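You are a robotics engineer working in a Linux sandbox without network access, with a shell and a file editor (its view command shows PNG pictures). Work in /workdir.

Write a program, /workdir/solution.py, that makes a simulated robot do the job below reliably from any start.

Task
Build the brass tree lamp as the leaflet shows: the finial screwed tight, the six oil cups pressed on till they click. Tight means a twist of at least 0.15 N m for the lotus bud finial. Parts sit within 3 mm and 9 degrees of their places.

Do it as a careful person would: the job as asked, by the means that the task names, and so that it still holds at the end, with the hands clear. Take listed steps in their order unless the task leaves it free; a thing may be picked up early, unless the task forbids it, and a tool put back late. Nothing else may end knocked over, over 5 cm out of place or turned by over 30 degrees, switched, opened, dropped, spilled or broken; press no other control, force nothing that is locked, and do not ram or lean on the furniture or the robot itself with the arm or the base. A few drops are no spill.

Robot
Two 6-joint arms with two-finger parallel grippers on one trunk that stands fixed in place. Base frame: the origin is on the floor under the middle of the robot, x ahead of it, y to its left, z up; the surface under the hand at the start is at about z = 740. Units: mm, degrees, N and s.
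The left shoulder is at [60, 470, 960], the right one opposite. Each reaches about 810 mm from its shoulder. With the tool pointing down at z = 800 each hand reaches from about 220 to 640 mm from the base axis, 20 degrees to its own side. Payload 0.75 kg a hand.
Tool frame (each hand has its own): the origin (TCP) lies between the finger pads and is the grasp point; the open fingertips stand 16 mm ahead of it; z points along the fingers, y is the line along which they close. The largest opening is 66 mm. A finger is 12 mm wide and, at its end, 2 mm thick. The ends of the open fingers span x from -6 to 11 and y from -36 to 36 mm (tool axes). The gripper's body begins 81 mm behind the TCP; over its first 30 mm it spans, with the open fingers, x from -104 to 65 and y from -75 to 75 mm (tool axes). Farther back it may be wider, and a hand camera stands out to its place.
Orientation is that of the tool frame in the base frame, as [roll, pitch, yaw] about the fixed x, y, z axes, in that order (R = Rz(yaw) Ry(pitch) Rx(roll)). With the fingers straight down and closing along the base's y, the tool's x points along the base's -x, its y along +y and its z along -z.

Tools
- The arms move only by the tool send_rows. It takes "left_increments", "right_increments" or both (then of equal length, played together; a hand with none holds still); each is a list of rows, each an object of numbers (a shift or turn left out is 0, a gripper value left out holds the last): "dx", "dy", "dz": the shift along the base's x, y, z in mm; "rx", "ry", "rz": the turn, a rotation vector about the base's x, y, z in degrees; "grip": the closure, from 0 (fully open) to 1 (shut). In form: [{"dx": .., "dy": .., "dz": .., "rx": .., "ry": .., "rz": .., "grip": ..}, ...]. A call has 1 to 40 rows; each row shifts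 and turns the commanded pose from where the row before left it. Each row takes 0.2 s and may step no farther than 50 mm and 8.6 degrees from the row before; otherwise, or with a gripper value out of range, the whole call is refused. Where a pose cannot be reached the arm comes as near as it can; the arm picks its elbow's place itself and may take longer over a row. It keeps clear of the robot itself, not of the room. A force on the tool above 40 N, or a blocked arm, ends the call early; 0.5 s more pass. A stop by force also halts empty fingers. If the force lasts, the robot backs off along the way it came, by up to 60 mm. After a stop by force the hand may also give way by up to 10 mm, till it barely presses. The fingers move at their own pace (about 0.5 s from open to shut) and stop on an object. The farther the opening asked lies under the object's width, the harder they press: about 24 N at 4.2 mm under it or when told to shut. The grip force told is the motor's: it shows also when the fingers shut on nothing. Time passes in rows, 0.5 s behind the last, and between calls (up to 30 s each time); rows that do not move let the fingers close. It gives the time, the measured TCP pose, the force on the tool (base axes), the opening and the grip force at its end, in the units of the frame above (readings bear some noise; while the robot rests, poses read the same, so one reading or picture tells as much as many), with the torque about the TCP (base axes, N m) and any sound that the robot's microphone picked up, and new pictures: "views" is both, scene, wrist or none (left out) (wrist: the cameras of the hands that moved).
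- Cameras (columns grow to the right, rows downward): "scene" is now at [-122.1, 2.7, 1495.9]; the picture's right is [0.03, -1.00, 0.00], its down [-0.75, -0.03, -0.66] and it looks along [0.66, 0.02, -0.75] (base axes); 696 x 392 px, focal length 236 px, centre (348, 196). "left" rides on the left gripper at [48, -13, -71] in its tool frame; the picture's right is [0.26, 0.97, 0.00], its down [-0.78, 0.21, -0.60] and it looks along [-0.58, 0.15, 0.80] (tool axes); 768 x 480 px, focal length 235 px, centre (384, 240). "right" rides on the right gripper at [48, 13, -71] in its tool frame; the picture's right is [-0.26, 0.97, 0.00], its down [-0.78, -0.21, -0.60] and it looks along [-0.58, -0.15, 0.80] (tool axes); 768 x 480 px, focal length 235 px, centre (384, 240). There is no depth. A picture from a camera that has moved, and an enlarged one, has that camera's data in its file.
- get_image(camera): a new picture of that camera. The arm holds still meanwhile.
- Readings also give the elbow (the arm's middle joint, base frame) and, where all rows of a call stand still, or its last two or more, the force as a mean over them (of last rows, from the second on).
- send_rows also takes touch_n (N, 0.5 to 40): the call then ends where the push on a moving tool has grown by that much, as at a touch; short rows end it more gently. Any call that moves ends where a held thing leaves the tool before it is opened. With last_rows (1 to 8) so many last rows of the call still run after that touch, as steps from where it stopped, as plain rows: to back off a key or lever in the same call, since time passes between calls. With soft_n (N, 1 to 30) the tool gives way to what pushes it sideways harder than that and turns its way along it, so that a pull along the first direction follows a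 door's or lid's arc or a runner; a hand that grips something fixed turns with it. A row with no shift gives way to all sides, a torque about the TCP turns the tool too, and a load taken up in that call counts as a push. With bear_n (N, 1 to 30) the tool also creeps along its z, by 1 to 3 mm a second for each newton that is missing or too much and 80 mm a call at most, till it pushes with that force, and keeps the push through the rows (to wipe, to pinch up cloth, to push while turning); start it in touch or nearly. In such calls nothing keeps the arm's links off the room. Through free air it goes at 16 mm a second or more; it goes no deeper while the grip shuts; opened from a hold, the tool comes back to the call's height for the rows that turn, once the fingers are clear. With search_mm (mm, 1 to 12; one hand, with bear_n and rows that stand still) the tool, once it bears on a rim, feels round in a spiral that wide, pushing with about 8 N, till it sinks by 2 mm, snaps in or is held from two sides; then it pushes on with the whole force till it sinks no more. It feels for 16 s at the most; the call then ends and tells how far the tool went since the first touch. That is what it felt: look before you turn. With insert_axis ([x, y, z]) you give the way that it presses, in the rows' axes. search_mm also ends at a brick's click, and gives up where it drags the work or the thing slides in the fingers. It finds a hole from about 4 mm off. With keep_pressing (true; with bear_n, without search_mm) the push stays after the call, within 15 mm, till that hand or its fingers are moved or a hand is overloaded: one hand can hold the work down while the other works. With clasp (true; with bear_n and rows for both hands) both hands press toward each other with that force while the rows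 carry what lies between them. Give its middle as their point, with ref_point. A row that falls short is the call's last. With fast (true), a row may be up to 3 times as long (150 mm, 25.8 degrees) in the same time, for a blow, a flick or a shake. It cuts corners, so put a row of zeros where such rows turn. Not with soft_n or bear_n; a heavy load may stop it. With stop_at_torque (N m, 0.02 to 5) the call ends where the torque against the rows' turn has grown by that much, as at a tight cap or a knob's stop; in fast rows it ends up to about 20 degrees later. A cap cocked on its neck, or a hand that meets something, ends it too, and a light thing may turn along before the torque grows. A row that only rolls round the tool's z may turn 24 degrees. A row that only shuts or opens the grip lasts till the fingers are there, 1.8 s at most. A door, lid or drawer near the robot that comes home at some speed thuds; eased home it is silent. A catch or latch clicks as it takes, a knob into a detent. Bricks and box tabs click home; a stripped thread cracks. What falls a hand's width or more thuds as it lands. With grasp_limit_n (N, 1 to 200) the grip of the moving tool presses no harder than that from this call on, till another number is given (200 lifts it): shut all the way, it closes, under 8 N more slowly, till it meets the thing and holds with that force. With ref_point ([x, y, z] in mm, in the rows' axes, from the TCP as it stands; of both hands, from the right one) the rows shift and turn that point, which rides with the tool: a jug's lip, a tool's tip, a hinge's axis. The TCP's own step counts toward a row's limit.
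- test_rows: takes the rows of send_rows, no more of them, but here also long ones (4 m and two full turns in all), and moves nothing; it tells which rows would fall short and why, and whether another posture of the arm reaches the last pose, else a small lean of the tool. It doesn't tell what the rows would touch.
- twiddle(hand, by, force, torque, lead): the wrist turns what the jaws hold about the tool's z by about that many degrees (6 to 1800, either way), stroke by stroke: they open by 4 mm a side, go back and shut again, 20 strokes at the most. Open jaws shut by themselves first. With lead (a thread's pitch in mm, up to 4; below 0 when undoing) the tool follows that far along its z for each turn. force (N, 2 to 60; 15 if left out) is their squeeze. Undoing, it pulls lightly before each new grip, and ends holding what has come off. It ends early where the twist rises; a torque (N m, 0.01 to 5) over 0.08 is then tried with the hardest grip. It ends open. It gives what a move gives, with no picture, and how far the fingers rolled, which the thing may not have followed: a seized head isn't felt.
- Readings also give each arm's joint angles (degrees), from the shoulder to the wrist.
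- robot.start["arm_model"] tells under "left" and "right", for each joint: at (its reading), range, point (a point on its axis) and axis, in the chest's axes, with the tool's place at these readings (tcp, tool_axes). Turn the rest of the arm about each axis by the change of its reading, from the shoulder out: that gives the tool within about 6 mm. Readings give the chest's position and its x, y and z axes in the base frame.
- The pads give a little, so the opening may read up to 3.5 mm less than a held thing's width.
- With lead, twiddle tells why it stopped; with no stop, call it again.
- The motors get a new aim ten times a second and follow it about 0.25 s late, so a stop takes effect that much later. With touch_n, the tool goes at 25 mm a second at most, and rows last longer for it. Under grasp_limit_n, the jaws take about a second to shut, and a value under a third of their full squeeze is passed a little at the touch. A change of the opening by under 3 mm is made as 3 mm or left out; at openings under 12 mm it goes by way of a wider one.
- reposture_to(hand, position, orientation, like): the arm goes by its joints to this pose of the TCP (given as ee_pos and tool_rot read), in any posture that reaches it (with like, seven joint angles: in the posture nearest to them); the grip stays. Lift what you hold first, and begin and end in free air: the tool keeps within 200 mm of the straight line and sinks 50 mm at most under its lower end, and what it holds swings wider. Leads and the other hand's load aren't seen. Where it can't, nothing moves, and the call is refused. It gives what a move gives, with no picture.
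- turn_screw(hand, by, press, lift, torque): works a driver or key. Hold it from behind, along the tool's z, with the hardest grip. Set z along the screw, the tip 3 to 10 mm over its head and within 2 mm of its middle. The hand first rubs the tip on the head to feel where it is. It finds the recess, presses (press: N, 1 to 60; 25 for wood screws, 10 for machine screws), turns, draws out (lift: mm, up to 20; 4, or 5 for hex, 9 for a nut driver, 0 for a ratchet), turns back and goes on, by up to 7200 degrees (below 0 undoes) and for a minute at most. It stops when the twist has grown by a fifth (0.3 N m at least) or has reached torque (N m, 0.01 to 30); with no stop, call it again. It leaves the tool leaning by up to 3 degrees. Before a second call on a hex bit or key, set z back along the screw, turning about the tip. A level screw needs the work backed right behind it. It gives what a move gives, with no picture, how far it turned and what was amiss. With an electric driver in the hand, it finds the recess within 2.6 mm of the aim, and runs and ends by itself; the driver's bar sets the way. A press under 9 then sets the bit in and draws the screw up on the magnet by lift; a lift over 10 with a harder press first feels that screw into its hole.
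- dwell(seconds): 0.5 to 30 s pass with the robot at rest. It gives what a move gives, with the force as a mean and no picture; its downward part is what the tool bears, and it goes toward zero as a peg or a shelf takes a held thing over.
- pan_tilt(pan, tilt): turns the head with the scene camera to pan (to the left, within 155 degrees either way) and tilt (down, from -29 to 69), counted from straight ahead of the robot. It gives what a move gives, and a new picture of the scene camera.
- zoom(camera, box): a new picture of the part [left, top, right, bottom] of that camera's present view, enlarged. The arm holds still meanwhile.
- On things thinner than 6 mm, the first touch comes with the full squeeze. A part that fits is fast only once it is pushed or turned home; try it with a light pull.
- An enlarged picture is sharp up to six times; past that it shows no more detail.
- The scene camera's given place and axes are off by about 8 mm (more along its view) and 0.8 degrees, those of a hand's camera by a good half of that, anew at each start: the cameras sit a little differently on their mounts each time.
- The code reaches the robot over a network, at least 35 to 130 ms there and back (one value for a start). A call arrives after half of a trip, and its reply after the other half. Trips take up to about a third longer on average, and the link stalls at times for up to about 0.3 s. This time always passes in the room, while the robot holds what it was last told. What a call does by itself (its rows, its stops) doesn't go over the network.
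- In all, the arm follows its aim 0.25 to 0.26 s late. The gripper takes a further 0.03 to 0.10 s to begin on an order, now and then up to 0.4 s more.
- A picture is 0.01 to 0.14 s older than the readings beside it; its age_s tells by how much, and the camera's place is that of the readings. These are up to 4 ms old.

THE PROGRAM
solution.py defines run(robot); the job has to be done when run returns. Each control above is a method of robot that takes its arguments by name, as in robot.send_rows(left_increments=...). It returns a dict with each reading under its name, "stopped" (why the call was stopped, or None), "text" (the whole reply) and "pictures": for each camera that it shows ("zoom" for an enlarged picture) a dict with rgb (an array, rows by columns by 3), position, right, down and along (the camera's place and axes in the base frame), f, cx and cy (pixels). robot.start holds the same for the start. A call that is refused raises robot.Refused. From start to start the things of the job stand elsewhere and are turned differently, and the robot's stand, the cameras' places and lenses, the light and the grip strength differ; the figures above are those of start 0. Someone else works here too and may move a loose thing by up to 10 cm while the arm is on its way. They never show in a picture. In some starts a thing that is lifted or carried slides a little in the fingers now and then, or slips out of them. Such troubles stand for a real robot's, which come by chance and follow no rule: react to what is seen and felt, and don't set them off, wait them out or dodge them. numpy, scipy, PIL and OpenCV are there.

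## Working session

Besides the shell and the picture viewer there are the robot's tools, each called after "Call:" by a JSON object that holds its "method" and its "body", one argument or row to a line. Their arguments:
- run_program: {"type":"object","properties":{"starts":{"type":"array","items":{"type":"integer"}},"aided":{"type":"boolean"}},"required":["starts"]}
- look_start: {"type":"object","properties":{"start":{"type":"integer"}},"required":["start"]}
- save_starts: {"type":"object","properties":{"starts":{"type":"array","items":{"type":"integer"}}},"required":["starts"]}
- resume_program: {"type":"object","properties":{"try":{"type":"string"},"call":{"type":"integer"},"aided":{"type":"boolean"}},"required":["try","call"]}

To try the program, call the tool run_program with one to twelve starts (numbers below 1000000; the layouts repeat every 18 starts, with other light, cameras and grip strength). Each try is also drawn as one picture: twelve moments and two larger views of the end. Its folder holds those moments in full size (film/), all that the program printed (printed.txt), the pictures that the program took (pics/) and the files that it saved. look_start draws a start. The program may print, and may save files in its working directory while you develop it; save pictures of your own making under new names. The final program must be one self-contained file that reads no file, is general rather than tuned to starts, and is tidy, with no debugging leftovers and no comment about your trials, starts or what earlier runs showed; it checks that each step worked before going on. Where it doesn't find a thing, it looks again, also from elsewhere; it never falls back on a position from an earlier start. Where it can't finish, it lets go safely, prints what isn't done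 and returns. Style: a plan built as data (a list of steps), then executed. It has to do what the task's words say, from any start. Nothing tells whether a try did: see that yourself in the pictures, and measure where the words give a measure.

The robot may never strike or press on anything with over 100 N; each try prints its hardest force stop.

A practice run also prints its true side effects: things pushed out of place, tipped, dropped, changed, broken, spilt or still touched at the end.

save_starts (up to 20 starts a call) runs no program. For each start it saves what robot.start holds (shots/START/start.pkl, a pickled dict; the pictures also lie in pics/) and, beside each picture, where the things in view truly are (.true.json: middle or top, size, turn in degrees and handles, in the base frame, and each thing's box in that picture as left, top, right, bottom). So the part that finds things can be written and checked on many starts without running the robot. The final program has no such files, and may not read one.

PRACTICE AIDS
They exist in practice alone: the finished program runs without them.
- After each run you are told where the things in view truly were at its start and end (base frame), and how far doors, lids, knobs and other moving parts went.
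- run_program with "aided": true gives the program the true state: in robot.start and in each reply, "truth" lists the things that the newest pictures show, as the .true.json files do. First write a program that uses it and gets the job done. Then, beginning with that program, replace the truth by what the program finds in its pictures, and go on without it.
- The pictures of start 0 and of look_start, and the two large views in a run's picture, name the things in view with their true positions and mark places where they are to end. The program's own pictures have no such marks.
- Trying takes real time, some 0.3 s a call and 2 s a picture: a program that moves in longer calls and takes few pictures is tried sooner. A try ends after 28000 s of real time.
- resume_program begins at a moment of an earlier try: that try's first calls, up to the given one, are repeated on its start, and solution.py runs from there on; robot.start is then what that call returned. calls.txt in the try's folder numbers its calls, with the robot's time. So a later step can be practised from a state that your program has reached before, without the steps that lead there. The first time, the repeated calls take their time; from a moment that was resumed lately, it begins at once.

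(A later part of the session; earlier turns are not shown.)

```bash
cd /workdir && cat src/j_skills.py src/f_fitting.py
```

```text
# ---------------------------------------------------------------- taking parts up and putting them down

class Fetch(namedtuple("Fetch", "cost thing take via")):
    """How a part is taken; via: where it is put down to be taken anew, or None."""

    def __lt__(self, other):
        return self.cost < other.cost


def following(tool, old, new):
    """A tool pose, moved along with a part; a round part's spin doesn't count."""
    rotation = turn_between(old.frame, new.frame) if old.kind in PEG_REACH \
        else np.degrees(np.cross(old.frame[:3, 2], new.frame[:3, 2]))
    return shifted(turned(tool, rotation, old.middle), new.middle - old.middle)


def look_closely(shop, thing):
    """Refines where a loose part lies; if it isn't there as believed, takes note of what is seen instead."""
    others = shop.things(but=thing)
    views = shop.close_ups(thing.middle[None], thing.shape.radius + 14)
    if DEBUG: [snap(shop.rig,f'{shop.rig.robot._n}_{v.camera}',v,things=[(thing.kind,thing.frame)]) for v in views]
    fit = rest_fit(thing, views, others, shop.mat)
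    if DEBUG: print('   closely',thing.kind,[v.camera for v in views],fit.thing.middle.round(1),(fit.thing.middle-thing.middle).round(1),round(fit.thing.tilt,1),round(fit.support,2),fit.sought,round(fit.merit))
    if thing.kind in ROLLING and 0.15 < fit.support < 0.62:
        rival = max((rest_fit(Thing(kind, shop.mat.lay(SHAPES[kind], fit.thing.middle, axes)), views, others, shop.mat)
                     for kind in ROLLING for turns in ways_to_lie(kind) for axes in turns), key=lambda fit: fit.merit)
        if DEBUG: print('   rival',rival.thing.kind,round(rival.thing.tilt),round(rival.support,2),round(rival.merit))
        if rival.merit > 1.2 * fit.merit and rival.support > 0.5:
            shop.loose[shop.loose.index(thing)] = rival.thing
            raise Trouble(f"what was taken for a {thing.kind} looks different from close by")
    if fit.support < 0.4:
        shop.loose.remove(thing)
        raise Trouble(f"the {thing.kind} is not where it was")
    thing.frame = fit.thing.frame


def squared_up(load):
    """A part's pose in the tool's frame, once the pads have centred it between them."""
    axis = load.frame[:3, 2]
    frame = turned(load.frame, np.degrees(np.cross(axis, axis * [1, 0, 1])), load.middle)
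    if load.kind in PEG_REACH and abs(frame[1, 0]) < 0.55:
        frame = turned(frame, np.degrees(np.cross(frame[:3, 0], frame[:3, 0] * [1, 0, 1])), load.middle)
    return Thing(load.kind, shifted(frame, -Y * apply(frame, Z * GRIPS[load.kind].height)[1]))


def holds(shop, hand):
    load = shop.loads[hand]
    by_corners = load.kind in PEG_REACH and abs(load.frame[1, 0]) > 0.55
    return -5 < shop.rig.arms[hand].width - GRIPS[load.kind].width < (12 if by_corners else 3)


def check_grip(shop, hand):
    if not holds(shop, hand):
        raise Trouble(f"the {shop.loads[hand].kind} is not properly in the fingers")


def close_in(shop, thing, option, opening):
    """Brings the open fingers round a loose part, looking at it twice on the way; returns the tool's pose."""
    rig, hand, tool, believed = shop.rig, option.hand, option.tool, Thing(thing.kind, thing.frame)
    shop.go_home(other(hand))
    shop.go(hand, shop.posture(hand, backed(tool, STANDOFF)))
    rig.grip(hand, opening)
    for far in (STANDOFF, 18):
        rig.settle(hand, backed(tool, far), 3.0)
        look_closely(shop, thing)
        tool = following(option.tool, believed, thing)
    rig.settle(hand, backed(tool, 7), 1.5)
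    rig.settle(hand, tool, 1.0)
    shop.loose.remove(thing)
    return tool


def take(shop, thing, option):
    rig, hand = shop.rig, option.hand
    tool = close_in(shop, thing, option, GRIPS[thing.kind].opening)
    shop.loads[hand] = squared_up(Thing(thing.kind, inverse(rig.tool(hand)) @ thing.frame))
    rig.grip(hand, 0)
    if DEBUG: print('   gripped',rig.arms[hand].width,(inverse(rig.tool(hand)) @ thing.frame-shop.loads[hand].frame)[:3,3])
    check_grip(shop, hand)
    rig.slide(hand, shifted(tool, Z * 20), 6.0, rest=0)
    rig.slide(hand, shifted(backed(tool, STANDOFF), Z * 10))
    check_grip(shop, hand)


def free_places(shop, kind, rest, others, hands):
    """Poses in which a part can be left on the mat; those with room round them and in easy reach come first."""
    mat, shape = shop.mat, SHAPES[kind]
    taken = KDTree(np.concatenate([thing.points() for thing in others + shop.blind()])[:, :2])
    yaws = range(0, 180, 20) if kind in PEG_REACH else range(0, 360, 30) if rest else [0]
    spots = table_points(15.0, MAT).reshape(-1, 3)
    spots = spots[(mat.inset(spots) > 20) & (taken.query(spots[:, :2])[0] > 35)]
    reach = np.max([np.linalg.norm((spots - shop.rig.arms[hand].chain.shoulder)[:, :2], axis=1) for hand in hands], axis=0)
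    places, overhang = [], 0.7 * PEG_REACH.get(kind, 10)
    for yaw in yaws:
        axes = turn(Z * yaw) @ turn(Y * rest)
        flat = ((shape.corners - shape.middle) @ axes.T)[:, :2]
        outlines = spots[:, None, :2] + flat[np.unique((flat / 8).round(), axis=0, return_index=True)[1]]
        room = np.minimum(taken.query(outlines)[0].min(axis=1), 3 * (mat.inset(outlines).min(axis=1) + overhang))
        merit = np.minimum(room, 60) - np.maximum(np.abs(reach - 480) - 60, 0) / 4
        places += [(worth, yaw, spot, axes) for worth, gap, spot in zip(merit, room, spots) if gap > 14]
    given = []
    for _, yaw, spot, axes in sorted(places, key=lambda place: -place[0]):
        if all(yaw != other_yaw or length(spot - other_spot) > (50 if len(yaws) > 1 else 25) for other_yaw, other_spot in given):
            given.append((yaw, spot))
            yield Thing(kind, mat.lay(shape, spot, axes))


def best_few(options):
    """Keys of each hand's least awkward options, at leans that differ."""
    keys = []
    for hand, lean in sorted(options, key=options.get):
        others = [other_lean for other_hand, other_lean in keys if other_hand == hand]
        if len(others) < 4 and all(abs(lean - other_lean) >= 15 for other_lean in others):
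            keys.append((hand, lean))
    return keys


def relay(shop, others, thing, rest, takes, goals):
    """A way to put a part down among others so that it can be taken up again with one of the goals' grasps."""
    spaces = shop.spaces(others)
    takes = {(hand, lean): option for (hand, lean), option in takes.items() if abs(abs(lean) - rest) < 65}
    firsts, seconds, found = best_few(takes), best_few(goals), []
    hands = {hand for hand, _ in firsts[:1] + seconds[:1]}
    places = free_places(shop, thing.kind, rest, others, hands) if firsts and seconds else []
    loads = {key: squared_up(Thing(thing.kind, inverse(takes[key].tool) @ thing.frame)) for key in firsts}
    for place in islice(places, 250):
        gets = table_options(spaces, place, seconds, [0])
        if gets:
            onward = min(gets[key].cost + goals[key].cost for key in gets)
            best = min(Fetch(takes[key].cost + leave_option(spaces[key[0]], loads[key], place).cost + onward,
                             thing, takes[key], place) for key in firsts)
            found += [best] * int(best.cost < np.inf)
        if len(found) == 5:
            break
    return min(found, default=None)


def choose(shop, seat):
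    """Which loose part of the seat's kind to take, how, and where to put it down if it has to be taken anew."""
    seats = seat_options(shop.spaces(shop.lamp.things()), seat, all_grasps(seat.kind))
    candidates = sorted((thing for thing in shop.loose if thing.kind == seat.kind),
                        key=lambda thing: length(thing.middle - seat.frame[:3, 3]))
    for thing in candidates:
        takes = table_options(shop.spaces(shop.things(but=thing)), thing, seats)
        if DEBUG: print('  choose',thing.kind,thing.middle.round(),{k[0][0]+str(k[1]):(round(takes[k].cost,1),round(seats[k].cost,1),round(seats[k].above)) for k in takes})
        if takes:
            return min(Fetch(takes[key].cost + 1.5 * seats[key].cost, thing, takes[key], None) for key in takes)
    for thing in candidates:
        others, lying = shop.things(but=thing), thing.shape.rests[1][0]
        takes = any_options(shop.spaces(others), thing)
        for rest, goals in [(0, seats)] + [(lying, seats), (lying, easy_grasps(thing.kind))] * (thing.tilt > 45):
            plan = relay(shop, others, thing, rest, takes, goals)
            if plan:
                if DEBUG: print('  relay',thing.kind,thing.middle.round(),plan.take.hand,round(plan.cost,1),plan.via.middle.round(),round(plan.via.tilt),round(bearing(plan.via.frame[:3,0])))
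                return plan
    return None


def put_down(shop, hand, places):
    """Leaves the held part at the first of some places that the hand can get to."""
    rig, load = shop.rig, shop.loads[hand]
    space = shop.space(hand, shop.things())
    for place in places:
        option = leave_option(space, load, place)
        if option.cost < np.inf:
            break
    else:
        raise Trouble(f"there is no place to put the {load.kind} down")
    shop.go(hand, shop.posture(hand, shifted(backed(option.tool, STANDOFF), Z * 5)))
    rig.slide(hand, shifted(option.tool, Z * 20))
    rig.settle(hand, shifted(option.tool, Z * 6), 2.0)
    check_grip(shop, hand)
    rig.slide(hand, shifted(option.tool, -Z), 3.0, touching=True, rest=2)
    shop.loose.append(Thing(load.kind, shop.mat.lay(load.shape, shop.held(hand).middle, place.frame[:3, :3])))
    shop.loads[hand] = None
    rig.grip(hand, GRIPS[load.kind].opening)
    rig.slide(hand, backed(option.tool, STANDOFF))


def trailing(arm, peg, pull):
    """The poses that an arm goes through when it is dragged by a peg."""
    tail, frames = peg + 1.4 * (arm.middle - peg), []
    for head in np.linspace(peg, peg + pull, 12):
        tail = head + unit((tail - head) * [1, 1, 0]) * 1.4 * PEG_REACH[arm.kind]
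        swing = bearing(tail - head) - bearing(arm.middle - peg)
        frames.append(shifted(turned(arm.frame, Z * swing, peg), head - peg))
    return [Thing(arm.kind, frame) for frame in frames]


def plan_dragging(shop, arm):
    """A grasp of one of an arm's pegs, and a pull after which its hub can be taken."""
    others, pulls = shop.things(but=arm), []
    spaces, taken = shop.spaces(others), KDTree(np.concatenate([thing.points() for thing in others]))
    for side in (1, -1):
        peg = Thing("peg", pose(apply(arm.frame, [side * PEG_REACH[arm.kind], 0, 16])))
        for option, azimuth, far in product(table_options(spaces, peg, list(product(HANDS, (20, 35, 50))), [0]).values(),
                                            range(0, 360, 15), (60, 90, 120)):
            way = trailing(arm, peg.frame[:3, 3], far * heading(azimuth))
            room = min(taken.query(thing.corners())[0].min() for thing in way[2:])
            if room > 8 and shop.mat.inset(way[-1].middle) > 25:
                pulls.append((option.cost + 30 / room + far / 100, len(pulls), option, far * heading(azimuth), way[-1]))
    for _, _, option, pull, end in sorted(pulls)[:150]:
        tools = between(option.tool, shifted(option.tool, pull), 4)
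        if spaces[option.hand].strain(tools + [backed(tools[-1], STANDOFF)], GRIPS["peg"].opening) < np.inf \
                and len(table_options(spaces, end, easy_grasps(arm.kind), [0])) > 1:
            return option, pull
    raise Trouble(f"no hand can get at the {arm.kind}")


def drag(shop, arm):
    """Pulls an arm whose hub no hand can get at to a better place by one of its pegs."""
    rig, (option, pull) = shop.rig, plan_dragging(shop, arm)
    if DEBUG: print('  drag',option.hand,pull)
    end = shifted(close_in(shop, arm, option, GRIPS["peg"].opening), pull)
    rig.grip(option.hand, 0)
    rig.slide(option.hand, shifted(end, Z), 6.0, touching=True)
    rig.grip(option.hand, GRIPS["peg"].opening)
    rig.slide(option.hand, backed(end, STANDOFF))
    shop.go_home(option.hand)


def fetch(shop, seat):
    """Returns the hand that holds a part for the seat, after as many changes of grasp as that takes."""
    for _ in range(4):
        things = shop.look_for(seat.kind)
        plan = choose(shop, seat)
        if not plan and seat.kind in PEG_REACH:
            drag(shop, things[0])
            continue
        if not plan:
            break
        take(shop, plan.thing, plan.take)
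        if not plan.via:
            return plan.take.hand
        put_down(shop, plan.take.hand, [plan.via])
        shop.go_home(plan.take.hand)
    raise Trouble(f"no {seat.kind} can be brought to its place")


# ---------------------------------------------------------------- fitting shapes to pictures

def brassiness(rgb):
    """From 0 for felt, wood and grey to 1 for brass."""
    red, green, blue = np.moveaxis(rgb, -1, 0)
    yellow = (0.74 * green - 0.076 * red - blue) / (0.16 * green + 5)
    glint = np.minimum((green - 185) / 25, (np.minimum(red, green) - blue - 22) / 15)
    glare = (green - 222) / 14
    return np.clip(np.maximum.reduce([yellow, glint, glare]), 0, 1).astype(np.float32)


def hulls(thing, view, nearer_than=np.inf, higher_than=0):
    """The outline of each piece in a view, as points in space and as pixels."""
    corners = thing.corners()
    pixels, depths, first = view.project(corners), view.depth(corners), 0
    for piece in thing.shape.pieces:
        span = np.s_[first:first + len(piece)]
        first += len(piece)
        if 3 < depths[span].min() < nearer_than and corners[span, 2].max() > higher_than:
            order = cv2.convexHull(pixels[span].astype(np.float32), returnPoints=False)[:, 0]
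            yield corners[span][order], pixels[span][order]


def fill(mask, polygons):
    for polygon in polygons:
        cv2.fillConvexPoly(mask, np.clip((polygon - 0.5) * 8, -1e6, 1e6).round().astype(np.int32), 1, shift=3)
    return mask


def cover(view, things, *limits):
    mask = np.zeros(view.rgb.shape[:2], np.uint8)
    return fill(mask, (pixels for thing in things for _, pixels in hulls(thing, view, *limits)))


HIDDEN, BACKED, CLEAR = range(3)


def sight(view, thing, others):
    """For each pixel, whether a thing would be hidden there, backed by other brass, or in the clear."""
    depth, underside = view.depth(thing.middle), min(thing.corners()[:, 2].min() + 3, view.eye[2])
    before = cover(view, others, depth + 0.4 * thing.shape.radius, underside) | cover(view, view.robot, depth + 5)
    return cv2.erode(np.where(before, np.uint8(HIDDEN), CLEAR - cover(view, others)),
                     np.ones((2 * int(1.5 * view.focal / depth) + 3,) * 2, np.uint8))


def outline(thing, view, sights, least):
    """Points along the visible silhouette, their outward directions in the picture, and how they are seen."""
    scale = view.focal / view.depth(thing.middle)
    spacing = max(2.0, scale * (0.7 + thing.shape.radius / 50))
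    pieces, points, normals = list(hulls(thing.face, view)), [np.zeros((0, 3))], [np.zeros((0, 2))]
    for corners, pixels in pieces:
        sides = np.roll(pixels, -1, axis=0) - pixels
        marks = np.concatenate([[0], np.cumsum(np.linalg.norm(sides, axis=1))])
        places = np.interp(np.arange(spacing / 2, marks[-1], spacing), marks, np.arange(len(marks)))
        side, share = places.astype(int), places[:, None] % 1
        points.append(corners[side] * (1 - share) + np.roll(corners, -1, axis=0)[side] * share)
        normals.append(unit(sides[side, ::-1] * [1, -1]))
    points, normals = np.concatenate(points), np.concatenate(normals)
    outside = view.project(points) + normals * max(1.5, 0.6 * scale)
    columns, rows = np.clip(outside, 0, view.size - 1).astype(int).T
    body = fill(np.zeros_like(sights), (pixels for _, pixels in pieces))
    keep = view.inside(outside, 3 * scale + 1) & (body[rows, columns] == 0) & (sights[rows, columns] >= least)
    return points[keep], normals[keep], sights[rows, columns][keep]


def edge_offsets(view, points, normals, backed, reach):
    """How far outward (mm) the edge lies at each point of an outline, and whether there is one at all.

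    The edge is where the brass ends, or before other brass where the shade changes."""
    scale = view.focal / view.depth(points)[:, None]
    step = max(0.7 / scale.mean(), reach / 12)
    offsets = np.arange(-int(reach / step) - 4, int(reach / step) + 5) * step
    pixels = view.project(points)[:, None] + normals[:, None] * (offsets * scale)[..., None]
    level = np.where(backed[:, None], view.sample(view.shade, pixels) / 25, view.sample(view.brass, pixels) / 255)
    drop = (level[:, :-4] + level[:, 1:-3] - level[:, 3:-1] - level[:, 4:]) / 2
    drop[backed] = np.sqrt(0.3 * np.abs(drop[backed]))
    best = 1 + (drop * np.exp(-0.5 * (offsets[2:-2] / reach) ** 2))[:, 1:-1].argmax(axis=1)
    before, at, after = (drop[np.arange(len(best)), best + shift] for shift in (-1, 0, 1))
    between_samples = np.clip((after - before) / np.maximum(2 * (2 * at - before - after), 1e-3), -0.5, 0.5)
    return offsets[2:-2][best] + between_samples * step, at > 0.3


def edge_slopes(view, points, normals, middle):
    """How each outline point moves outward with a shift (mm) or a turn (degrees) about the middle."""
    flat = (view.project(points) - view.centre) / view.focal
    outward = np.column_stack([normals, -(flat * normals).sum(axis=1)]) @ view.frame[:3, :3].T
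    return np.column_stack([outward, np.radians(np.cross(points - middle, outward))])


def doubt(shifts, turns, axes=np.eye(3)):
    """The covariance of a pose that may be off by so much along and about three axes."""
    return block_diag(*[axes @ np.diag(np.square(three, dtype=float)) @ axes.T for three in (shifts, turns)])


def view_doubt(view, point):
    """How far (mm) a calibrated view may show a point off its place."""
    return 0.2 + 0.002 * length(point - view.eye)


class Fit:
    """The poses of things, refined together on the edges of their silhouettes in several views.

    Each view may shift as a whole, so how the things stand to each other comes out best."""

    def __init__(self, guesses, views, others, reaches=(5, 3, 2, 1.2), marks=None, least=CLEAR):
        """guesses: (thing, how far its pose may be off, see doubt); least: how well an edge has to be seen;
        marks: for some views, a point on the first thing's axis and where it is seen."""
        starts, self.views, self.least = [thing for thing, _ in guesses], views, least
        self.things = [Thing(thing.kind, thing.frame, thing.shape) for thing in starts]
        self.sights = {(part, index): sight(view, thing, others + starts[:part] + starts[part + 1:])
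                       for part, thing in enumerate(starts) for index, view in enumerate(views)
                       if view.shows(thing.middle, thing.shape.radius)}
        self.posed = 6 * len(starts)
        self.covariance = block_diag(*[spread for _, spread in guesses],
                                     *[view_doubt(view, starts[-1].middle) ** 2 * np.eye(2) for view in views])
        prior, self.values = np.linalg.inv(self.covariance), np.zeros(len(self.covariance))
        self.found, self.sought = np.zeros((2, len(starts)))
        marked = [self.marked(index, *marks[view]) for index, view in enumerate(views) if view in (marks or {})]
        for reach in reaches:
            self.sought[:] = 0
            blocks = marked + [block for key in self.sights for block in self.edges(*key, reach)]
            if not blocks:
                return
            slope, offset, grain, owner = map(np.concatenate, zip(*blocks))
            for tolerance in (reach, reach / 2, reach / 3, reach / 3):
                miss = (offset - slope @ self.values) / np.maximum(tolerance, grain)
                trust = 0.3 / grain ** 2 / (1 + miss ** 2 * (owner >= 0)) ** 2
                self.covariance = np.linalg.inv((slope.T * trust) @ slope + prior)
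                self.values = self.covariance @ (slope.T * trust) @ offset
            for thing, start, six in zip(self.things, starts, self.values[:self.posed].reshape(-1, 6)):
                thing.frame = shifted(turned(start.frame, six[3:], start.middle), six[:3])
            agreement = np.exp(-0.5 * ((offset - slope @ self.values) / (1.3 * grain)) ** 2)
            self.found = np.array([agreement[owner == part].sum() for part in range(len(starts))])

    def slopes(self, part, index, points, normals):
        slope = np.zeros((len(points), len(self.values)))
        slope[:, 6 * part:6 * part + 6] = edge_slopes(self.views[index], points, normals, self.things[part].middle)
        slope[:, self.posed + 2 * index:self.posed + 2 * index + 2] = normals
        return slope

    def marked(self, index, point, seen):
        view = self.views[index]
        along = unit(view.project(point + Z) - view.project(point))
        normal = np.array([along[1], -along[0]])
        offset = (view.project(seen) - view.project(point)) @ normal * view.depth(point) / view.focal
        return self.slopes(0, index, point[None], normal[None]), [offset], [0.06], [-1]

    def edges(self, part, index, reach):
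        thing, view = self.things[part], self.views[index]
        shift = self.values[self.posed + 2 * index:self.posed + 2 * index + 2]
        points, normals, sights = outline(thing, view, self.sights[part, index], self.least)
        if len(points) >= 5:
            self.sought[part] += len(points)
            offset, seen = edge_offsets(view, points + view.frame[:3, :2] @ shift, normals, sights == BACKED,
                                        reach + 1.5 * thing.shape.rough)
            slope = self.slopes(part, index, points[seen], normals[seen])
            grain = 0.3 + thing.shape.rough + 0.4 * view.depth(thing.middle) / view.focal + 0.2 * (sights == BACKED)
            yield slope, offset[seen] + slope @ self.values, grain[seen], np.full(len(slope), part)

    @property
    def thing(self):
        return self.things[-1]

    @property
    def support(self):
        """The share of the last thing's outline that the pictures bear out."""
        return self.found[-1] / (self.sought[-1] + 15)


def brass_areas(thing, view, sights):
    """Areas (square mm) in a view: of a thing's visible silhouette, of brass in it, of brass just round it."""
    scale = view.focal / view.depth(thing.middle)
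    pixels = view.project(thing.corners())
    low = np.clip(pixels.min(axis=0) - 6 * scale, 0, view.size - 1).astype(int)
    high = np.clip(pixels.max(axis=0) + 6 * scale, low + 1, view.size).astype(int)
    window = np.s_[low[1]:high[1], low[0]:high[0]]
    body, brass, clear = cover(view, [thing.face])[window], view.brass[window] / 255, sights[window] == CLEAR
    away = cv2.distanceTransform(1 - body, cv2.DIST_L2, 3) / scale
    return np.array([(body * clear).sum(), (body * clear * brass).sum(),
                     (((away > 1) & (away < 5)) * clear * brass).sum()]) / scale ** 2


def best_turn(frame, points, views, others):
    """By how much some points, given in a frame, have to turn about its z to stand out as brass."""
    turns = np.arange(-90.0, 90.0, 2.0)
    places, scores = np.array([apply(spun(frame, by), points) for by in turns]), 0
    for view in views:
        contrast = view.brass - smooth(view.brass, 10 * view.focal / view.depth(frame[:3, 3]))
        scores += view.sample(contrast * (1 - cover(view, others + view.robot)), view.project(places)).mean(axis=1)
    return turns[np.argmax(scores)]


# ---------------------------------------------------------------- the steel rod

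ACROSS_STEP = 0.1
ACROSS = np.arange(-160, 161) * ACROSS_STEP
SHIFTS = np.arange(-35, 36) * ACROSS_STEP  # how far off its believed place the rod is sought


def rod_edges(view, axis, others):
    """How strong the edges that run along the rod are, at each distance across it; None where it is hidden."""
    across = unit(np.cross(Z, axis[0] - view.eye))
    pixels = view.project(axis[:, None] + across * ACROSS[:, None])
    hidden = cover(view, others + view.robot, view.depth(axis).max())
    middle = pixels[:, 80:-80]
    good = view.inside(middle, 2).all(axis=1) & ~view.sample(hidden, middle).any(axis=1) & (view.depth(axis) > 30)
    if good.sum() < 16:
        return None
    colours = np.log(view.sample(view.rgb, pixels[good]).astype(np.float32) + 20)
    blur = max(0.12, 0.5 * view.depth(axis[good]).mean() / view.focal) / ACROSS_STEP
    steps = np.gradient(cv2.GaussianBlur(colours, (0, 0), blur, sigmaY=4), axis=1)
    strength = np.sqrt(np.abs(steps).sum(axis=-1)).mean(axis=0)
    return strength / np.median(strength) - 1, across, axis[good].mean(axis=0)


def rod_score(strength, eye, across, point, yaws):
    """How well edges fit the square rod's corners, for each yaw and each shift across."""
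    angles = np.radians(yaws[:, None] + [45, 135, 225, 315])
    corners = 2 ** 0.5 * ROD_HALF * np.dstack([np.cos(angles), np.sin(angles)])
    sight = (point - eye)[:2]
    depths = 1 + corners @ sight / (sight @ sight)
    places = corners @ across[:2] / depths
    left, right = places.min(axis=1), places.max(axis=1)
    front = places[np.arange(len(yaws)), depths.argmin(axis=1)]
    first, last, middle = (np.interp(place[:, None] + SHIFTS, ACROSS, strength)
                           for place in (left, right, front))
    apart = np.clip(np.minimum(front - left, right - front), 0, 1)[:, None]
    return 2 * np.sqrt(np.maximum(first, 0) * np.maximum(last, 0)) + 0.4 * apart * middle


def bareness(frame, low, high, views):
    """How plainly the rod's edges show between two heights: about 1 under a part, and 3 or more where bare."""
    axis = apply(frame, Z * np.linspace(low, high, 24)[:, None])
    edges = {view: rod_edges(view, axis, []) for view in views if high < ROD_SHOULDER}
    scores = [rod_score(found[0], view.eye, *found[1:], np.array([bearing(frame[:3, 0])]))[0, np.abs(SHIFTS) <= 2].max()
              for view, found in edges.items() if found]
    return np.mean(scores) if scores else 1.0


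def sight_rod(frame, bare_from, views, others, yaws):
    """The rod's yaw, and for each view that shows it a point of its axis and where that is seen."""
    axis = apply(frame, Z * np.arange(bare_from + 3, ROD_SHOULDER - 3, 0.8)[:, None])
    edges = {view: rod_edges(view, axis, others) for view in views if len(axis)}
    edges = {view: found for view, found in edges.items() if found}
    scores = {view: rod_score(strength, view.eye, across, point, yaws)
              for view, (strength, across, point) in edges.items()}
    if not scores:
        return None, {}
    best = sum(score.max(axis=1) for score in scores.values()).argmax()
    if DEBUG: print('rod',[(v.camera,yaws[s.max(1).argmax()].round(1),s[best].max().round(1),SHIFTS[s[best].argmax()].round(1)) for v,s in scores.items()])
    return yaws[best], {view: (point, point + across * SHIFTS[scores[view][best].argmax()])
                        for view, (_, across, point) in edges.items() if scores[view][best].max() > 2.5}
```

```bash
cd /workdir && cat src/e_shapes.py && cat dev/exp7.py dev/devtools.py | head -150 && cat lg tr
```

```text
# ---------------------------------------------------------------- shapes
# Every shape is a set of convex pieces. A part's z runs up the lamp's axis from its underside.

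def ring(radius, height, count):
    angles = np.arange(count) * 2 * np.pi / count
    return np.column_stack([radius * np.cos(angles), radius * np.sin(angles), np.full(count, height)])


def lathe(*profile, count=24):
    return np.concatenate([ring(radius, height, count) for radius, height in profile])


def block(xs, ys, zs):
    return np.array([[x, y, z] for x in xs for y in ys for z in zs], float)


def tube(start, end, radius):
    along = unit(np.subtract(end, start))
    across = unit(np.cross(along, X if abs(along[0]) < 0.1 else Y))
    circle = ring(radius, 0, 10)[:, :2] @ np.array([across, np.cross(along, across)])
    return np.concatenate([circle + start, circle + end])


def surface_points(piece, spacing):
    """Points all over a convex piece, about that far apart."""
    points = []
    for a, b, c in piece[ConvexHull(piece).simplices]:
        count = int(2 * max(length(b - a), length(c - a), length(c - b)) / spacing) + 1
        i, j = np.nonzero(np.add.outer(np.arange(count + 1), np.arange(count + 1)) <= count)
        points.append(a + np.outer(i, b - a) / count + np.outer(j, c - a) / count)
    points = np.concatenate([piece] + points)
    return points[np.unique(np.floor(points / spacing + 0.5), axis=0, return_index=True)[1]]


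class Shape:
    def __init__(self, pieces, rests=((0, 0),), rough=0.0, dish=False, spacing=4.0):
        """rests: (pitch, roll) of each way that it can lie; rough: how far lobes and facets stray from it;
        dish: the first piece is open at the top; spacing: of the points on its surface."""
        self.pieces, self.rests, self.rough, self.dish, self.spacing = pieces, rests, rough, dish, spacing
        self.corners = np.concatenate(pieces)
        self.low, self.high = self.corners.min(axis=0), self.corners.max(axis=0)
        self.height = self.high[2]
        self.middle = Z * self.height / 2
        self.radius = np.linalg.norm(self.corners - self.middle, axis=1).max()

    @cached_property
    def points(self):
        sets = [surface_points(piece, self.spacing) for piece in self.pieces]
        if self.dish:
            rim, out = sets[0][:, 2].max(), np.hypot(sets[0][:, 0], sets[0][:, 1])
            sets[0][(sets[0][:, 2] > rim - 0.1) & (out < out.max() - 9), 2] = 2.0
        return np.concatenate(sets + [self.corners])

    @cached_property
    def face(self):
        """What is sure to look like brass from above: the underside of a dish mirrors the felt."""
        if not self.dish:
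            return self
        rim = self.pieces[0][self.pieces[0][:, 2] > 1]
        boss = np.maximum(self.pieces[1], [-np.inf, -np.inf, rim[0, 2]])
        return Shape([np.concatenate([rim, rim - Z]), boss], rough=self.rough)

    @cached_property
    def planes(self):
        sets = [np.unique(ConvexHull(piece).equations.round(4), axis=0) for piece in self.pieces]
        return np.concatenate(sets), np.cumsum([0] + [len(planes) for planes in sets[:-1]])

    def distances(self, points):
        """How far each point is from each piece; a little too small beside edges, negative inside."""
        planes, starts = self.planes
        return np.maximum.reduceat(points @ planes[:, :3].T + planes[:, 3], starts, axis=1)


ARM_END = (((4.5, 8.5), (10, 13.3), (10, 16)), ((3.3, 16), (3.3, 23.5), (2.2, 25)))  # a dish and its peg


def cross_arm(reach):
    pieces = [block((-12, 12), (-12, 12), (0, 16))]
    stretch = (reach - 12) / 43.5
    bends = [(12, 10.8), (12 + 9 * stretch, 11.2), (12 + 26 * stretch, 4.1), (reach - 8 * stretch, 3.9),
             (reach, 9)]
    for side in (1, -1):
        pieces += [tube((side * x0, 0, z0), (side * x1, 0, z1), 3.3)
                   for (x0, z0), (x1, z1) in zip(bends, bends[1:])]
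        pieces += [lathe(*profile, count=16) + X * side * reach for profile in ARM_END]
    return Shape(pieces, ((0, 0), (0, 90), (0, 140)))


PEG_REACH = {"long arm": 103.5, "middle arm": 79.5, "short arm": 55.5}
SHAPES = {
    "foot": Shape([lathe((63, 0), (63, 3), (57, 7.5), (42, 13), count=48), lathe((42, 13), (20, 21)),
                   lathe((20, 21), (13, 28)), lathe((14.5, 28), (14.5, 32))], rough=0.3, spacing=6.0),
    "drip plate": Shape([lathe((48, 0), (56, 11), count=40), lathe((11.7, 2), (11.7, 18))],
                        ((0, 0), (175, 0)), rough=1.8, dish=True),
    "bead": Shape([lathe((10.8, 0), (11.8, 0.8), (11.8, 3), (10.2, 5)),
                   lathe((10.2, 5), (13.4, 8.8), (13.4, 17.2), (10.2, 21)),
                   lathe((10.2, 21), (11.8, 23), (11.8, 25.2), (10.8, 26))], ((0, 0), (90, 0))),
    "top bowl": Shape([np.concatenate([lathe((25.5, 0)), lathe((33.8 + 2.3 * np.cos(np.arange(40) * np.pi / 4), 12),
                                                               count=40)]), lathe((11.2, 2), (11.2, 16))],
                      ((0, 0), (173, 0)), rough=0.4, dish=True),
    "finial": Shape([lathe((11.2, 0), (11.2, 3), (8, 5.3)),
                     lathe((8, 5.3), (13.2, 13), (13.2, 25), (2.8, 39)),
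                     lathe((2.8, 39), (0.8, 46))], ((90, 0), (120, 0), (0, 0)), rough=0.2),
    "cup": Shape([lathe((11, 0), (11, 1.7), (7.5, 5)), lathe((7.5, 5), (7.5, 9)),
                  lathe((7.5, 9), (15.8, 14.3), (17.8, 17.5), (18.7, 21.5), (18.7, 27.2))],
                 ((0, 0), (70, 0), (180, 0)), rough=0.2),
    "peg": Shape([lathe(*profile) - Z * 16 for profile in ARM_END]),
    **{kind: cross_arm(reach) for kind, reach in PEG_REACH.items()}}
ROD_HALF, ROD_SHOULDER, STUD_RADIUS, ROD_TOP = 4.5, 211.0, 2.9, 230.0
ROD = Shape([block((-ROD_HALF, ROD_HALF), (-ROD_HALF, ROD_HALF), (32, ROD_SHOULDER)),
             lathe((STUD_RADIUS, ROD_SHOULDER), (STUD_RADIUS, ROD_TOP), count=12)])
FINGER_SECTIONS = (  # z, x from and to, inner and outer face beyond half the opening
    (16, -1, 9, 0, 2.5), (-30, -19, 17, 4.5, 24), (-50, -28, 27, 6.5, 30), (-74, -22, 22, 7, 30))


@lru_cache(maxsize=None)
def gripper(hand, width):
    """The fingers (the first four pieces), rail, motor, camera mounts and wrist, in the tool's frame."""
    pieces = []
    for side in (1, -1):
        sections = [block((x0, x1), (side * (width / 2 + inner), side * (width / 2 + outer)), (z,))
                    for z, x0, x1, inner, outer in FINGER_SECTIONS]
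        pieces += [np.concatenate(sections[:2]), np.concatenate(sections[1:])]
    outline = [(-40, -113), (-60, -110), (-100, -93), (-111, -97), (-119, -119), (-78, -140), (-40, -135)]
    cube = [(42, -83), (56, -69), (66, -82), (49, -95)]
    return Shape(pieces + [
        np.concatenate([block((-18, 22), (-76, 76), (-72,)), block((-30, 30), (-76, 76), (-96, -104))]),
        block((-41, 22), (-30, 30), (-85, -205)),
        np.array([[x, y, z] for x, z in outline for y in (-25, 25)], float),
        np.array([[x, -SIDE[hand] * y, z] for x, z in cube + [(20, -84), (20, -91)] for y in (2, 25)], float)],
                 spacing=14.0)


class Thing:
    """A shape at a pose."""

    def __init__(self, kind, frame, shape=None):
        self.kind, self.frame, self.shape = kind, frame, shape or SHAPES[kind]

    @property
    def middle(self):
        return apply(self.frame, self.shape.middle)

    @property
    def tilt(self):
        return angle(self.frame[:3, 2], Z)

    @property
    def face(self):
        return Thing(self.kind, self.frame, self.shape.face) if self.tilt < 90 else self

    def corners(self):
        return apply(self.frame, self.shape.corners)

    def points(self):
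        return apply(self.frame, self.shape.points)
TRUTH=0
if not TRUTH: tell=fin=cupt=lambda *a,**k: print('   note',k.get('extra') or (a[2] if len(a)>2 and not isinstance(a[2],str) else ''))
def run(robot):
    rs=open('/workdir/dev/resume.txt').read().split()
    if rs:
        shop=undump(f'/workdir/runs/{rs[0]}/shop{rs[1]}.pkl');shop.rig.robot=Proxy(robot);first=int(rs[-1]);shop.rig.robot._n=shop.n;shop.mishap=False
    else:
        shop=Workshop(Proxy(robot));first=0
    for i,step in list(enumerate(PLAN))[first:]:
        shop.n=shop.rig.robot._n;dump(shop,f'shop{i}');print('STEP',i,step,'call',shop.rig.robot._n,'cpu',round(time.process_time()))
        if i==1: print('  stock',shop.missing(),[(t.kind,t.middle.round(),round(t.tilt)) for t in shop.loose])
        try: ok=carry_out(shop,step)
        except Exception: traceback.print_exc(file=_log);_print('CRASH',i);return
        if not ok: print('GAVE UP');_print('GAVE UP',i,step);recover(shop);return
    shop.n=shop.rig.robot._n;dump(shop,f'shop{i+1}');print('END call',shop.rig.robot._n,'cpu',round(time.process_time()));_print('END')
import sys,os,pickle,time,json,traceback
sys.path.insert(0,'/workdir/dev')
from proxy import Proxy
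np.set_printoptions(precision=2,suppress=True,linewidth=200)
START=int(os.getcwd().split('start')[-1].split('_')[0])
_log=open('log.txt','w');_print=print
def print(*a,**k): _print(*a,**k,file=_log,flush=True)
def cached_rig(robot):
    rig=Rig(Proxy(robot));rig.calibration.joints,rig.calibration.mounts=pickle.load(open(f'/workdir/runs/007_start{START}/cal.pkl','rb'));return rig
def snap(rig,name,view,**kw):
    if view is not None: pickle.dump(dict({k:x for k,x in view.__dict__.items() if k not in('robot','brass')},qs={h:rig.joints(h) for h in HANDS},tools={h:rig.tool(h) for h in HANDS},widths={h:rig.arms[h].width for h in HANDS},**kw),open(f'v_{name}.pkl','wb'))
    else: print('no view',name)
    return view
def go(rig,pace=1,**goals):
    r=rig.play({h:rig.sweep(h,[rig.arms[h].chain.solutions(t)[0] for t in (T if isinstance(T,list) else [T])],pace) for h,T in goals.items()})
    if r['stopped']: print('STOPPED',r['stopped'])
    return r
def P(x,y,z,az,lean,roll=0): return pose([x,y,z],tool_axes(az,lean)@turn(Z*roll))
def true_things():
    T={}
    for c in ['scene','left','right']:
        for t in json.load(open(f'/workdir/shots/{START%18}/pics/000_{c}.true.json'))['things']: T[(t['name'],tuple(t['centre']))]=t
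    return list(T.values())
def tell(rig,*names):
    r=rig.call('get_image',camera='scene');T=r.get('truth') or []
    if isinstance(T,dict): T=T.get('things') or T.get('scene') or T
    out=[t for t in T if any(n in t['name'] for n in names)]
    print('  truth',[(t['name'][-9:],t['centre'],t['yaw'],t['tilt']) for t in out if 'foot' in t['name'] or t['centre'][2]>770]);return out
def brief(r): return {k:v for k,v in r.items() if k not in('pictures','text','truth') and not any(s in k for s in('joint','elbow','chest','head','ee_pos','tool_rot','time_s')) and v is not None}
def qs(rig,h,T): return rig.arms[h].chain.solutions(T)[0].round()
def where(rig,name,near):
    T=[t for t in rig.call('get_image',camera='scene')['truth'] if name in t['name']];return min(T,key=lambda t:length(np.subtract(t['centre'],near)))
DEBUG=1
def dump(shop,name='shop'):
    r=shop.rig.robot;shop.rig.robot=None
    class Pk(pickle.Pickler):
        def persistent_id(s,o):
            if isinstance(o,type) and o.__module__==Shape.__module__: return 'c:'+o.__name__
            if isinstance(o,Shape):
                for k,v in SHAPES.items():
                    if v is o: return 's:'+k
    with open(name+'.pkl','wb') as f: Pk(f).dump(shop)
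    shop.rig.robot=r
def undump(fn):
    class U(pickle.Unpickler):
        def persistent_load(s,p): return globals()[p[2:]] if p[0]=='c' else SHAPES[p[2:]]
    return U(open(fn,'rb')).load()
def resume(robot):
    rs=open('/workdir/dev/resume.txt').read().split()
    shop=undump(f'/workdir/runs/{rs[0]}/shop{rs[1]}.pkl');shop.rig.robot=Proxy(robot);shop.rig.robot._n=shop.n
    for a in shop.rig.arms.values(): a.command=a.q-a.sag_and_friction(a.q)[0]
    return shop
def save_shop(shop,name): shop.n=shop.rig.robot._n;dump(shop,f'shop{name}');print('SAVED',name,'call',shop.n,'cpu',round(time.process_time()))
def fin(rig,name='finial',extra=''):
    r=rig.call('get_image',camera='scene');T=r.get('truth') or []
    print('  truth',[{k:v for k,v in t.items() if k not in('size','box','name','foot_top_z')} for t in T if (name in t['name'] and t['centre'][2]>800) or 'foot' in t['name']],extra)
def cupt(rig,near,extra):
    T=rig.call('get_image',camera='scene').get('truth') or []
    c=[t for t in T if 'cup' in t['name'] and length(np.subtract(t['centre'],near))<50];f=[t for t in T if 'foot' in t['name']]
    print('  T',[(t['centre'],t['tilt']) for t in c+f],extra)
#!/bin/bash
sed 's/np.float64//g; s/np.int64//g; s/array//g; s/  */ /g' /workdir/runs/$1*/log.txt | cut -c1-${2:-260}
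#!/bin/bash
# tr RUN FROMSTEP TOSTEP width
./lg $1 ${4:-170} | awk -v a="^STEP $2 " -v b="^STEP $3 " '$0~a{p=1} $0~b{p=0} p' | grep -v "File\|\^\^\|Traceb\|run_path\|^ [a-z_.]*(\|^ raise\|^ [a-z, _]* = \|^ if \|^ return\|^ note $\|\.\.\.<"
```

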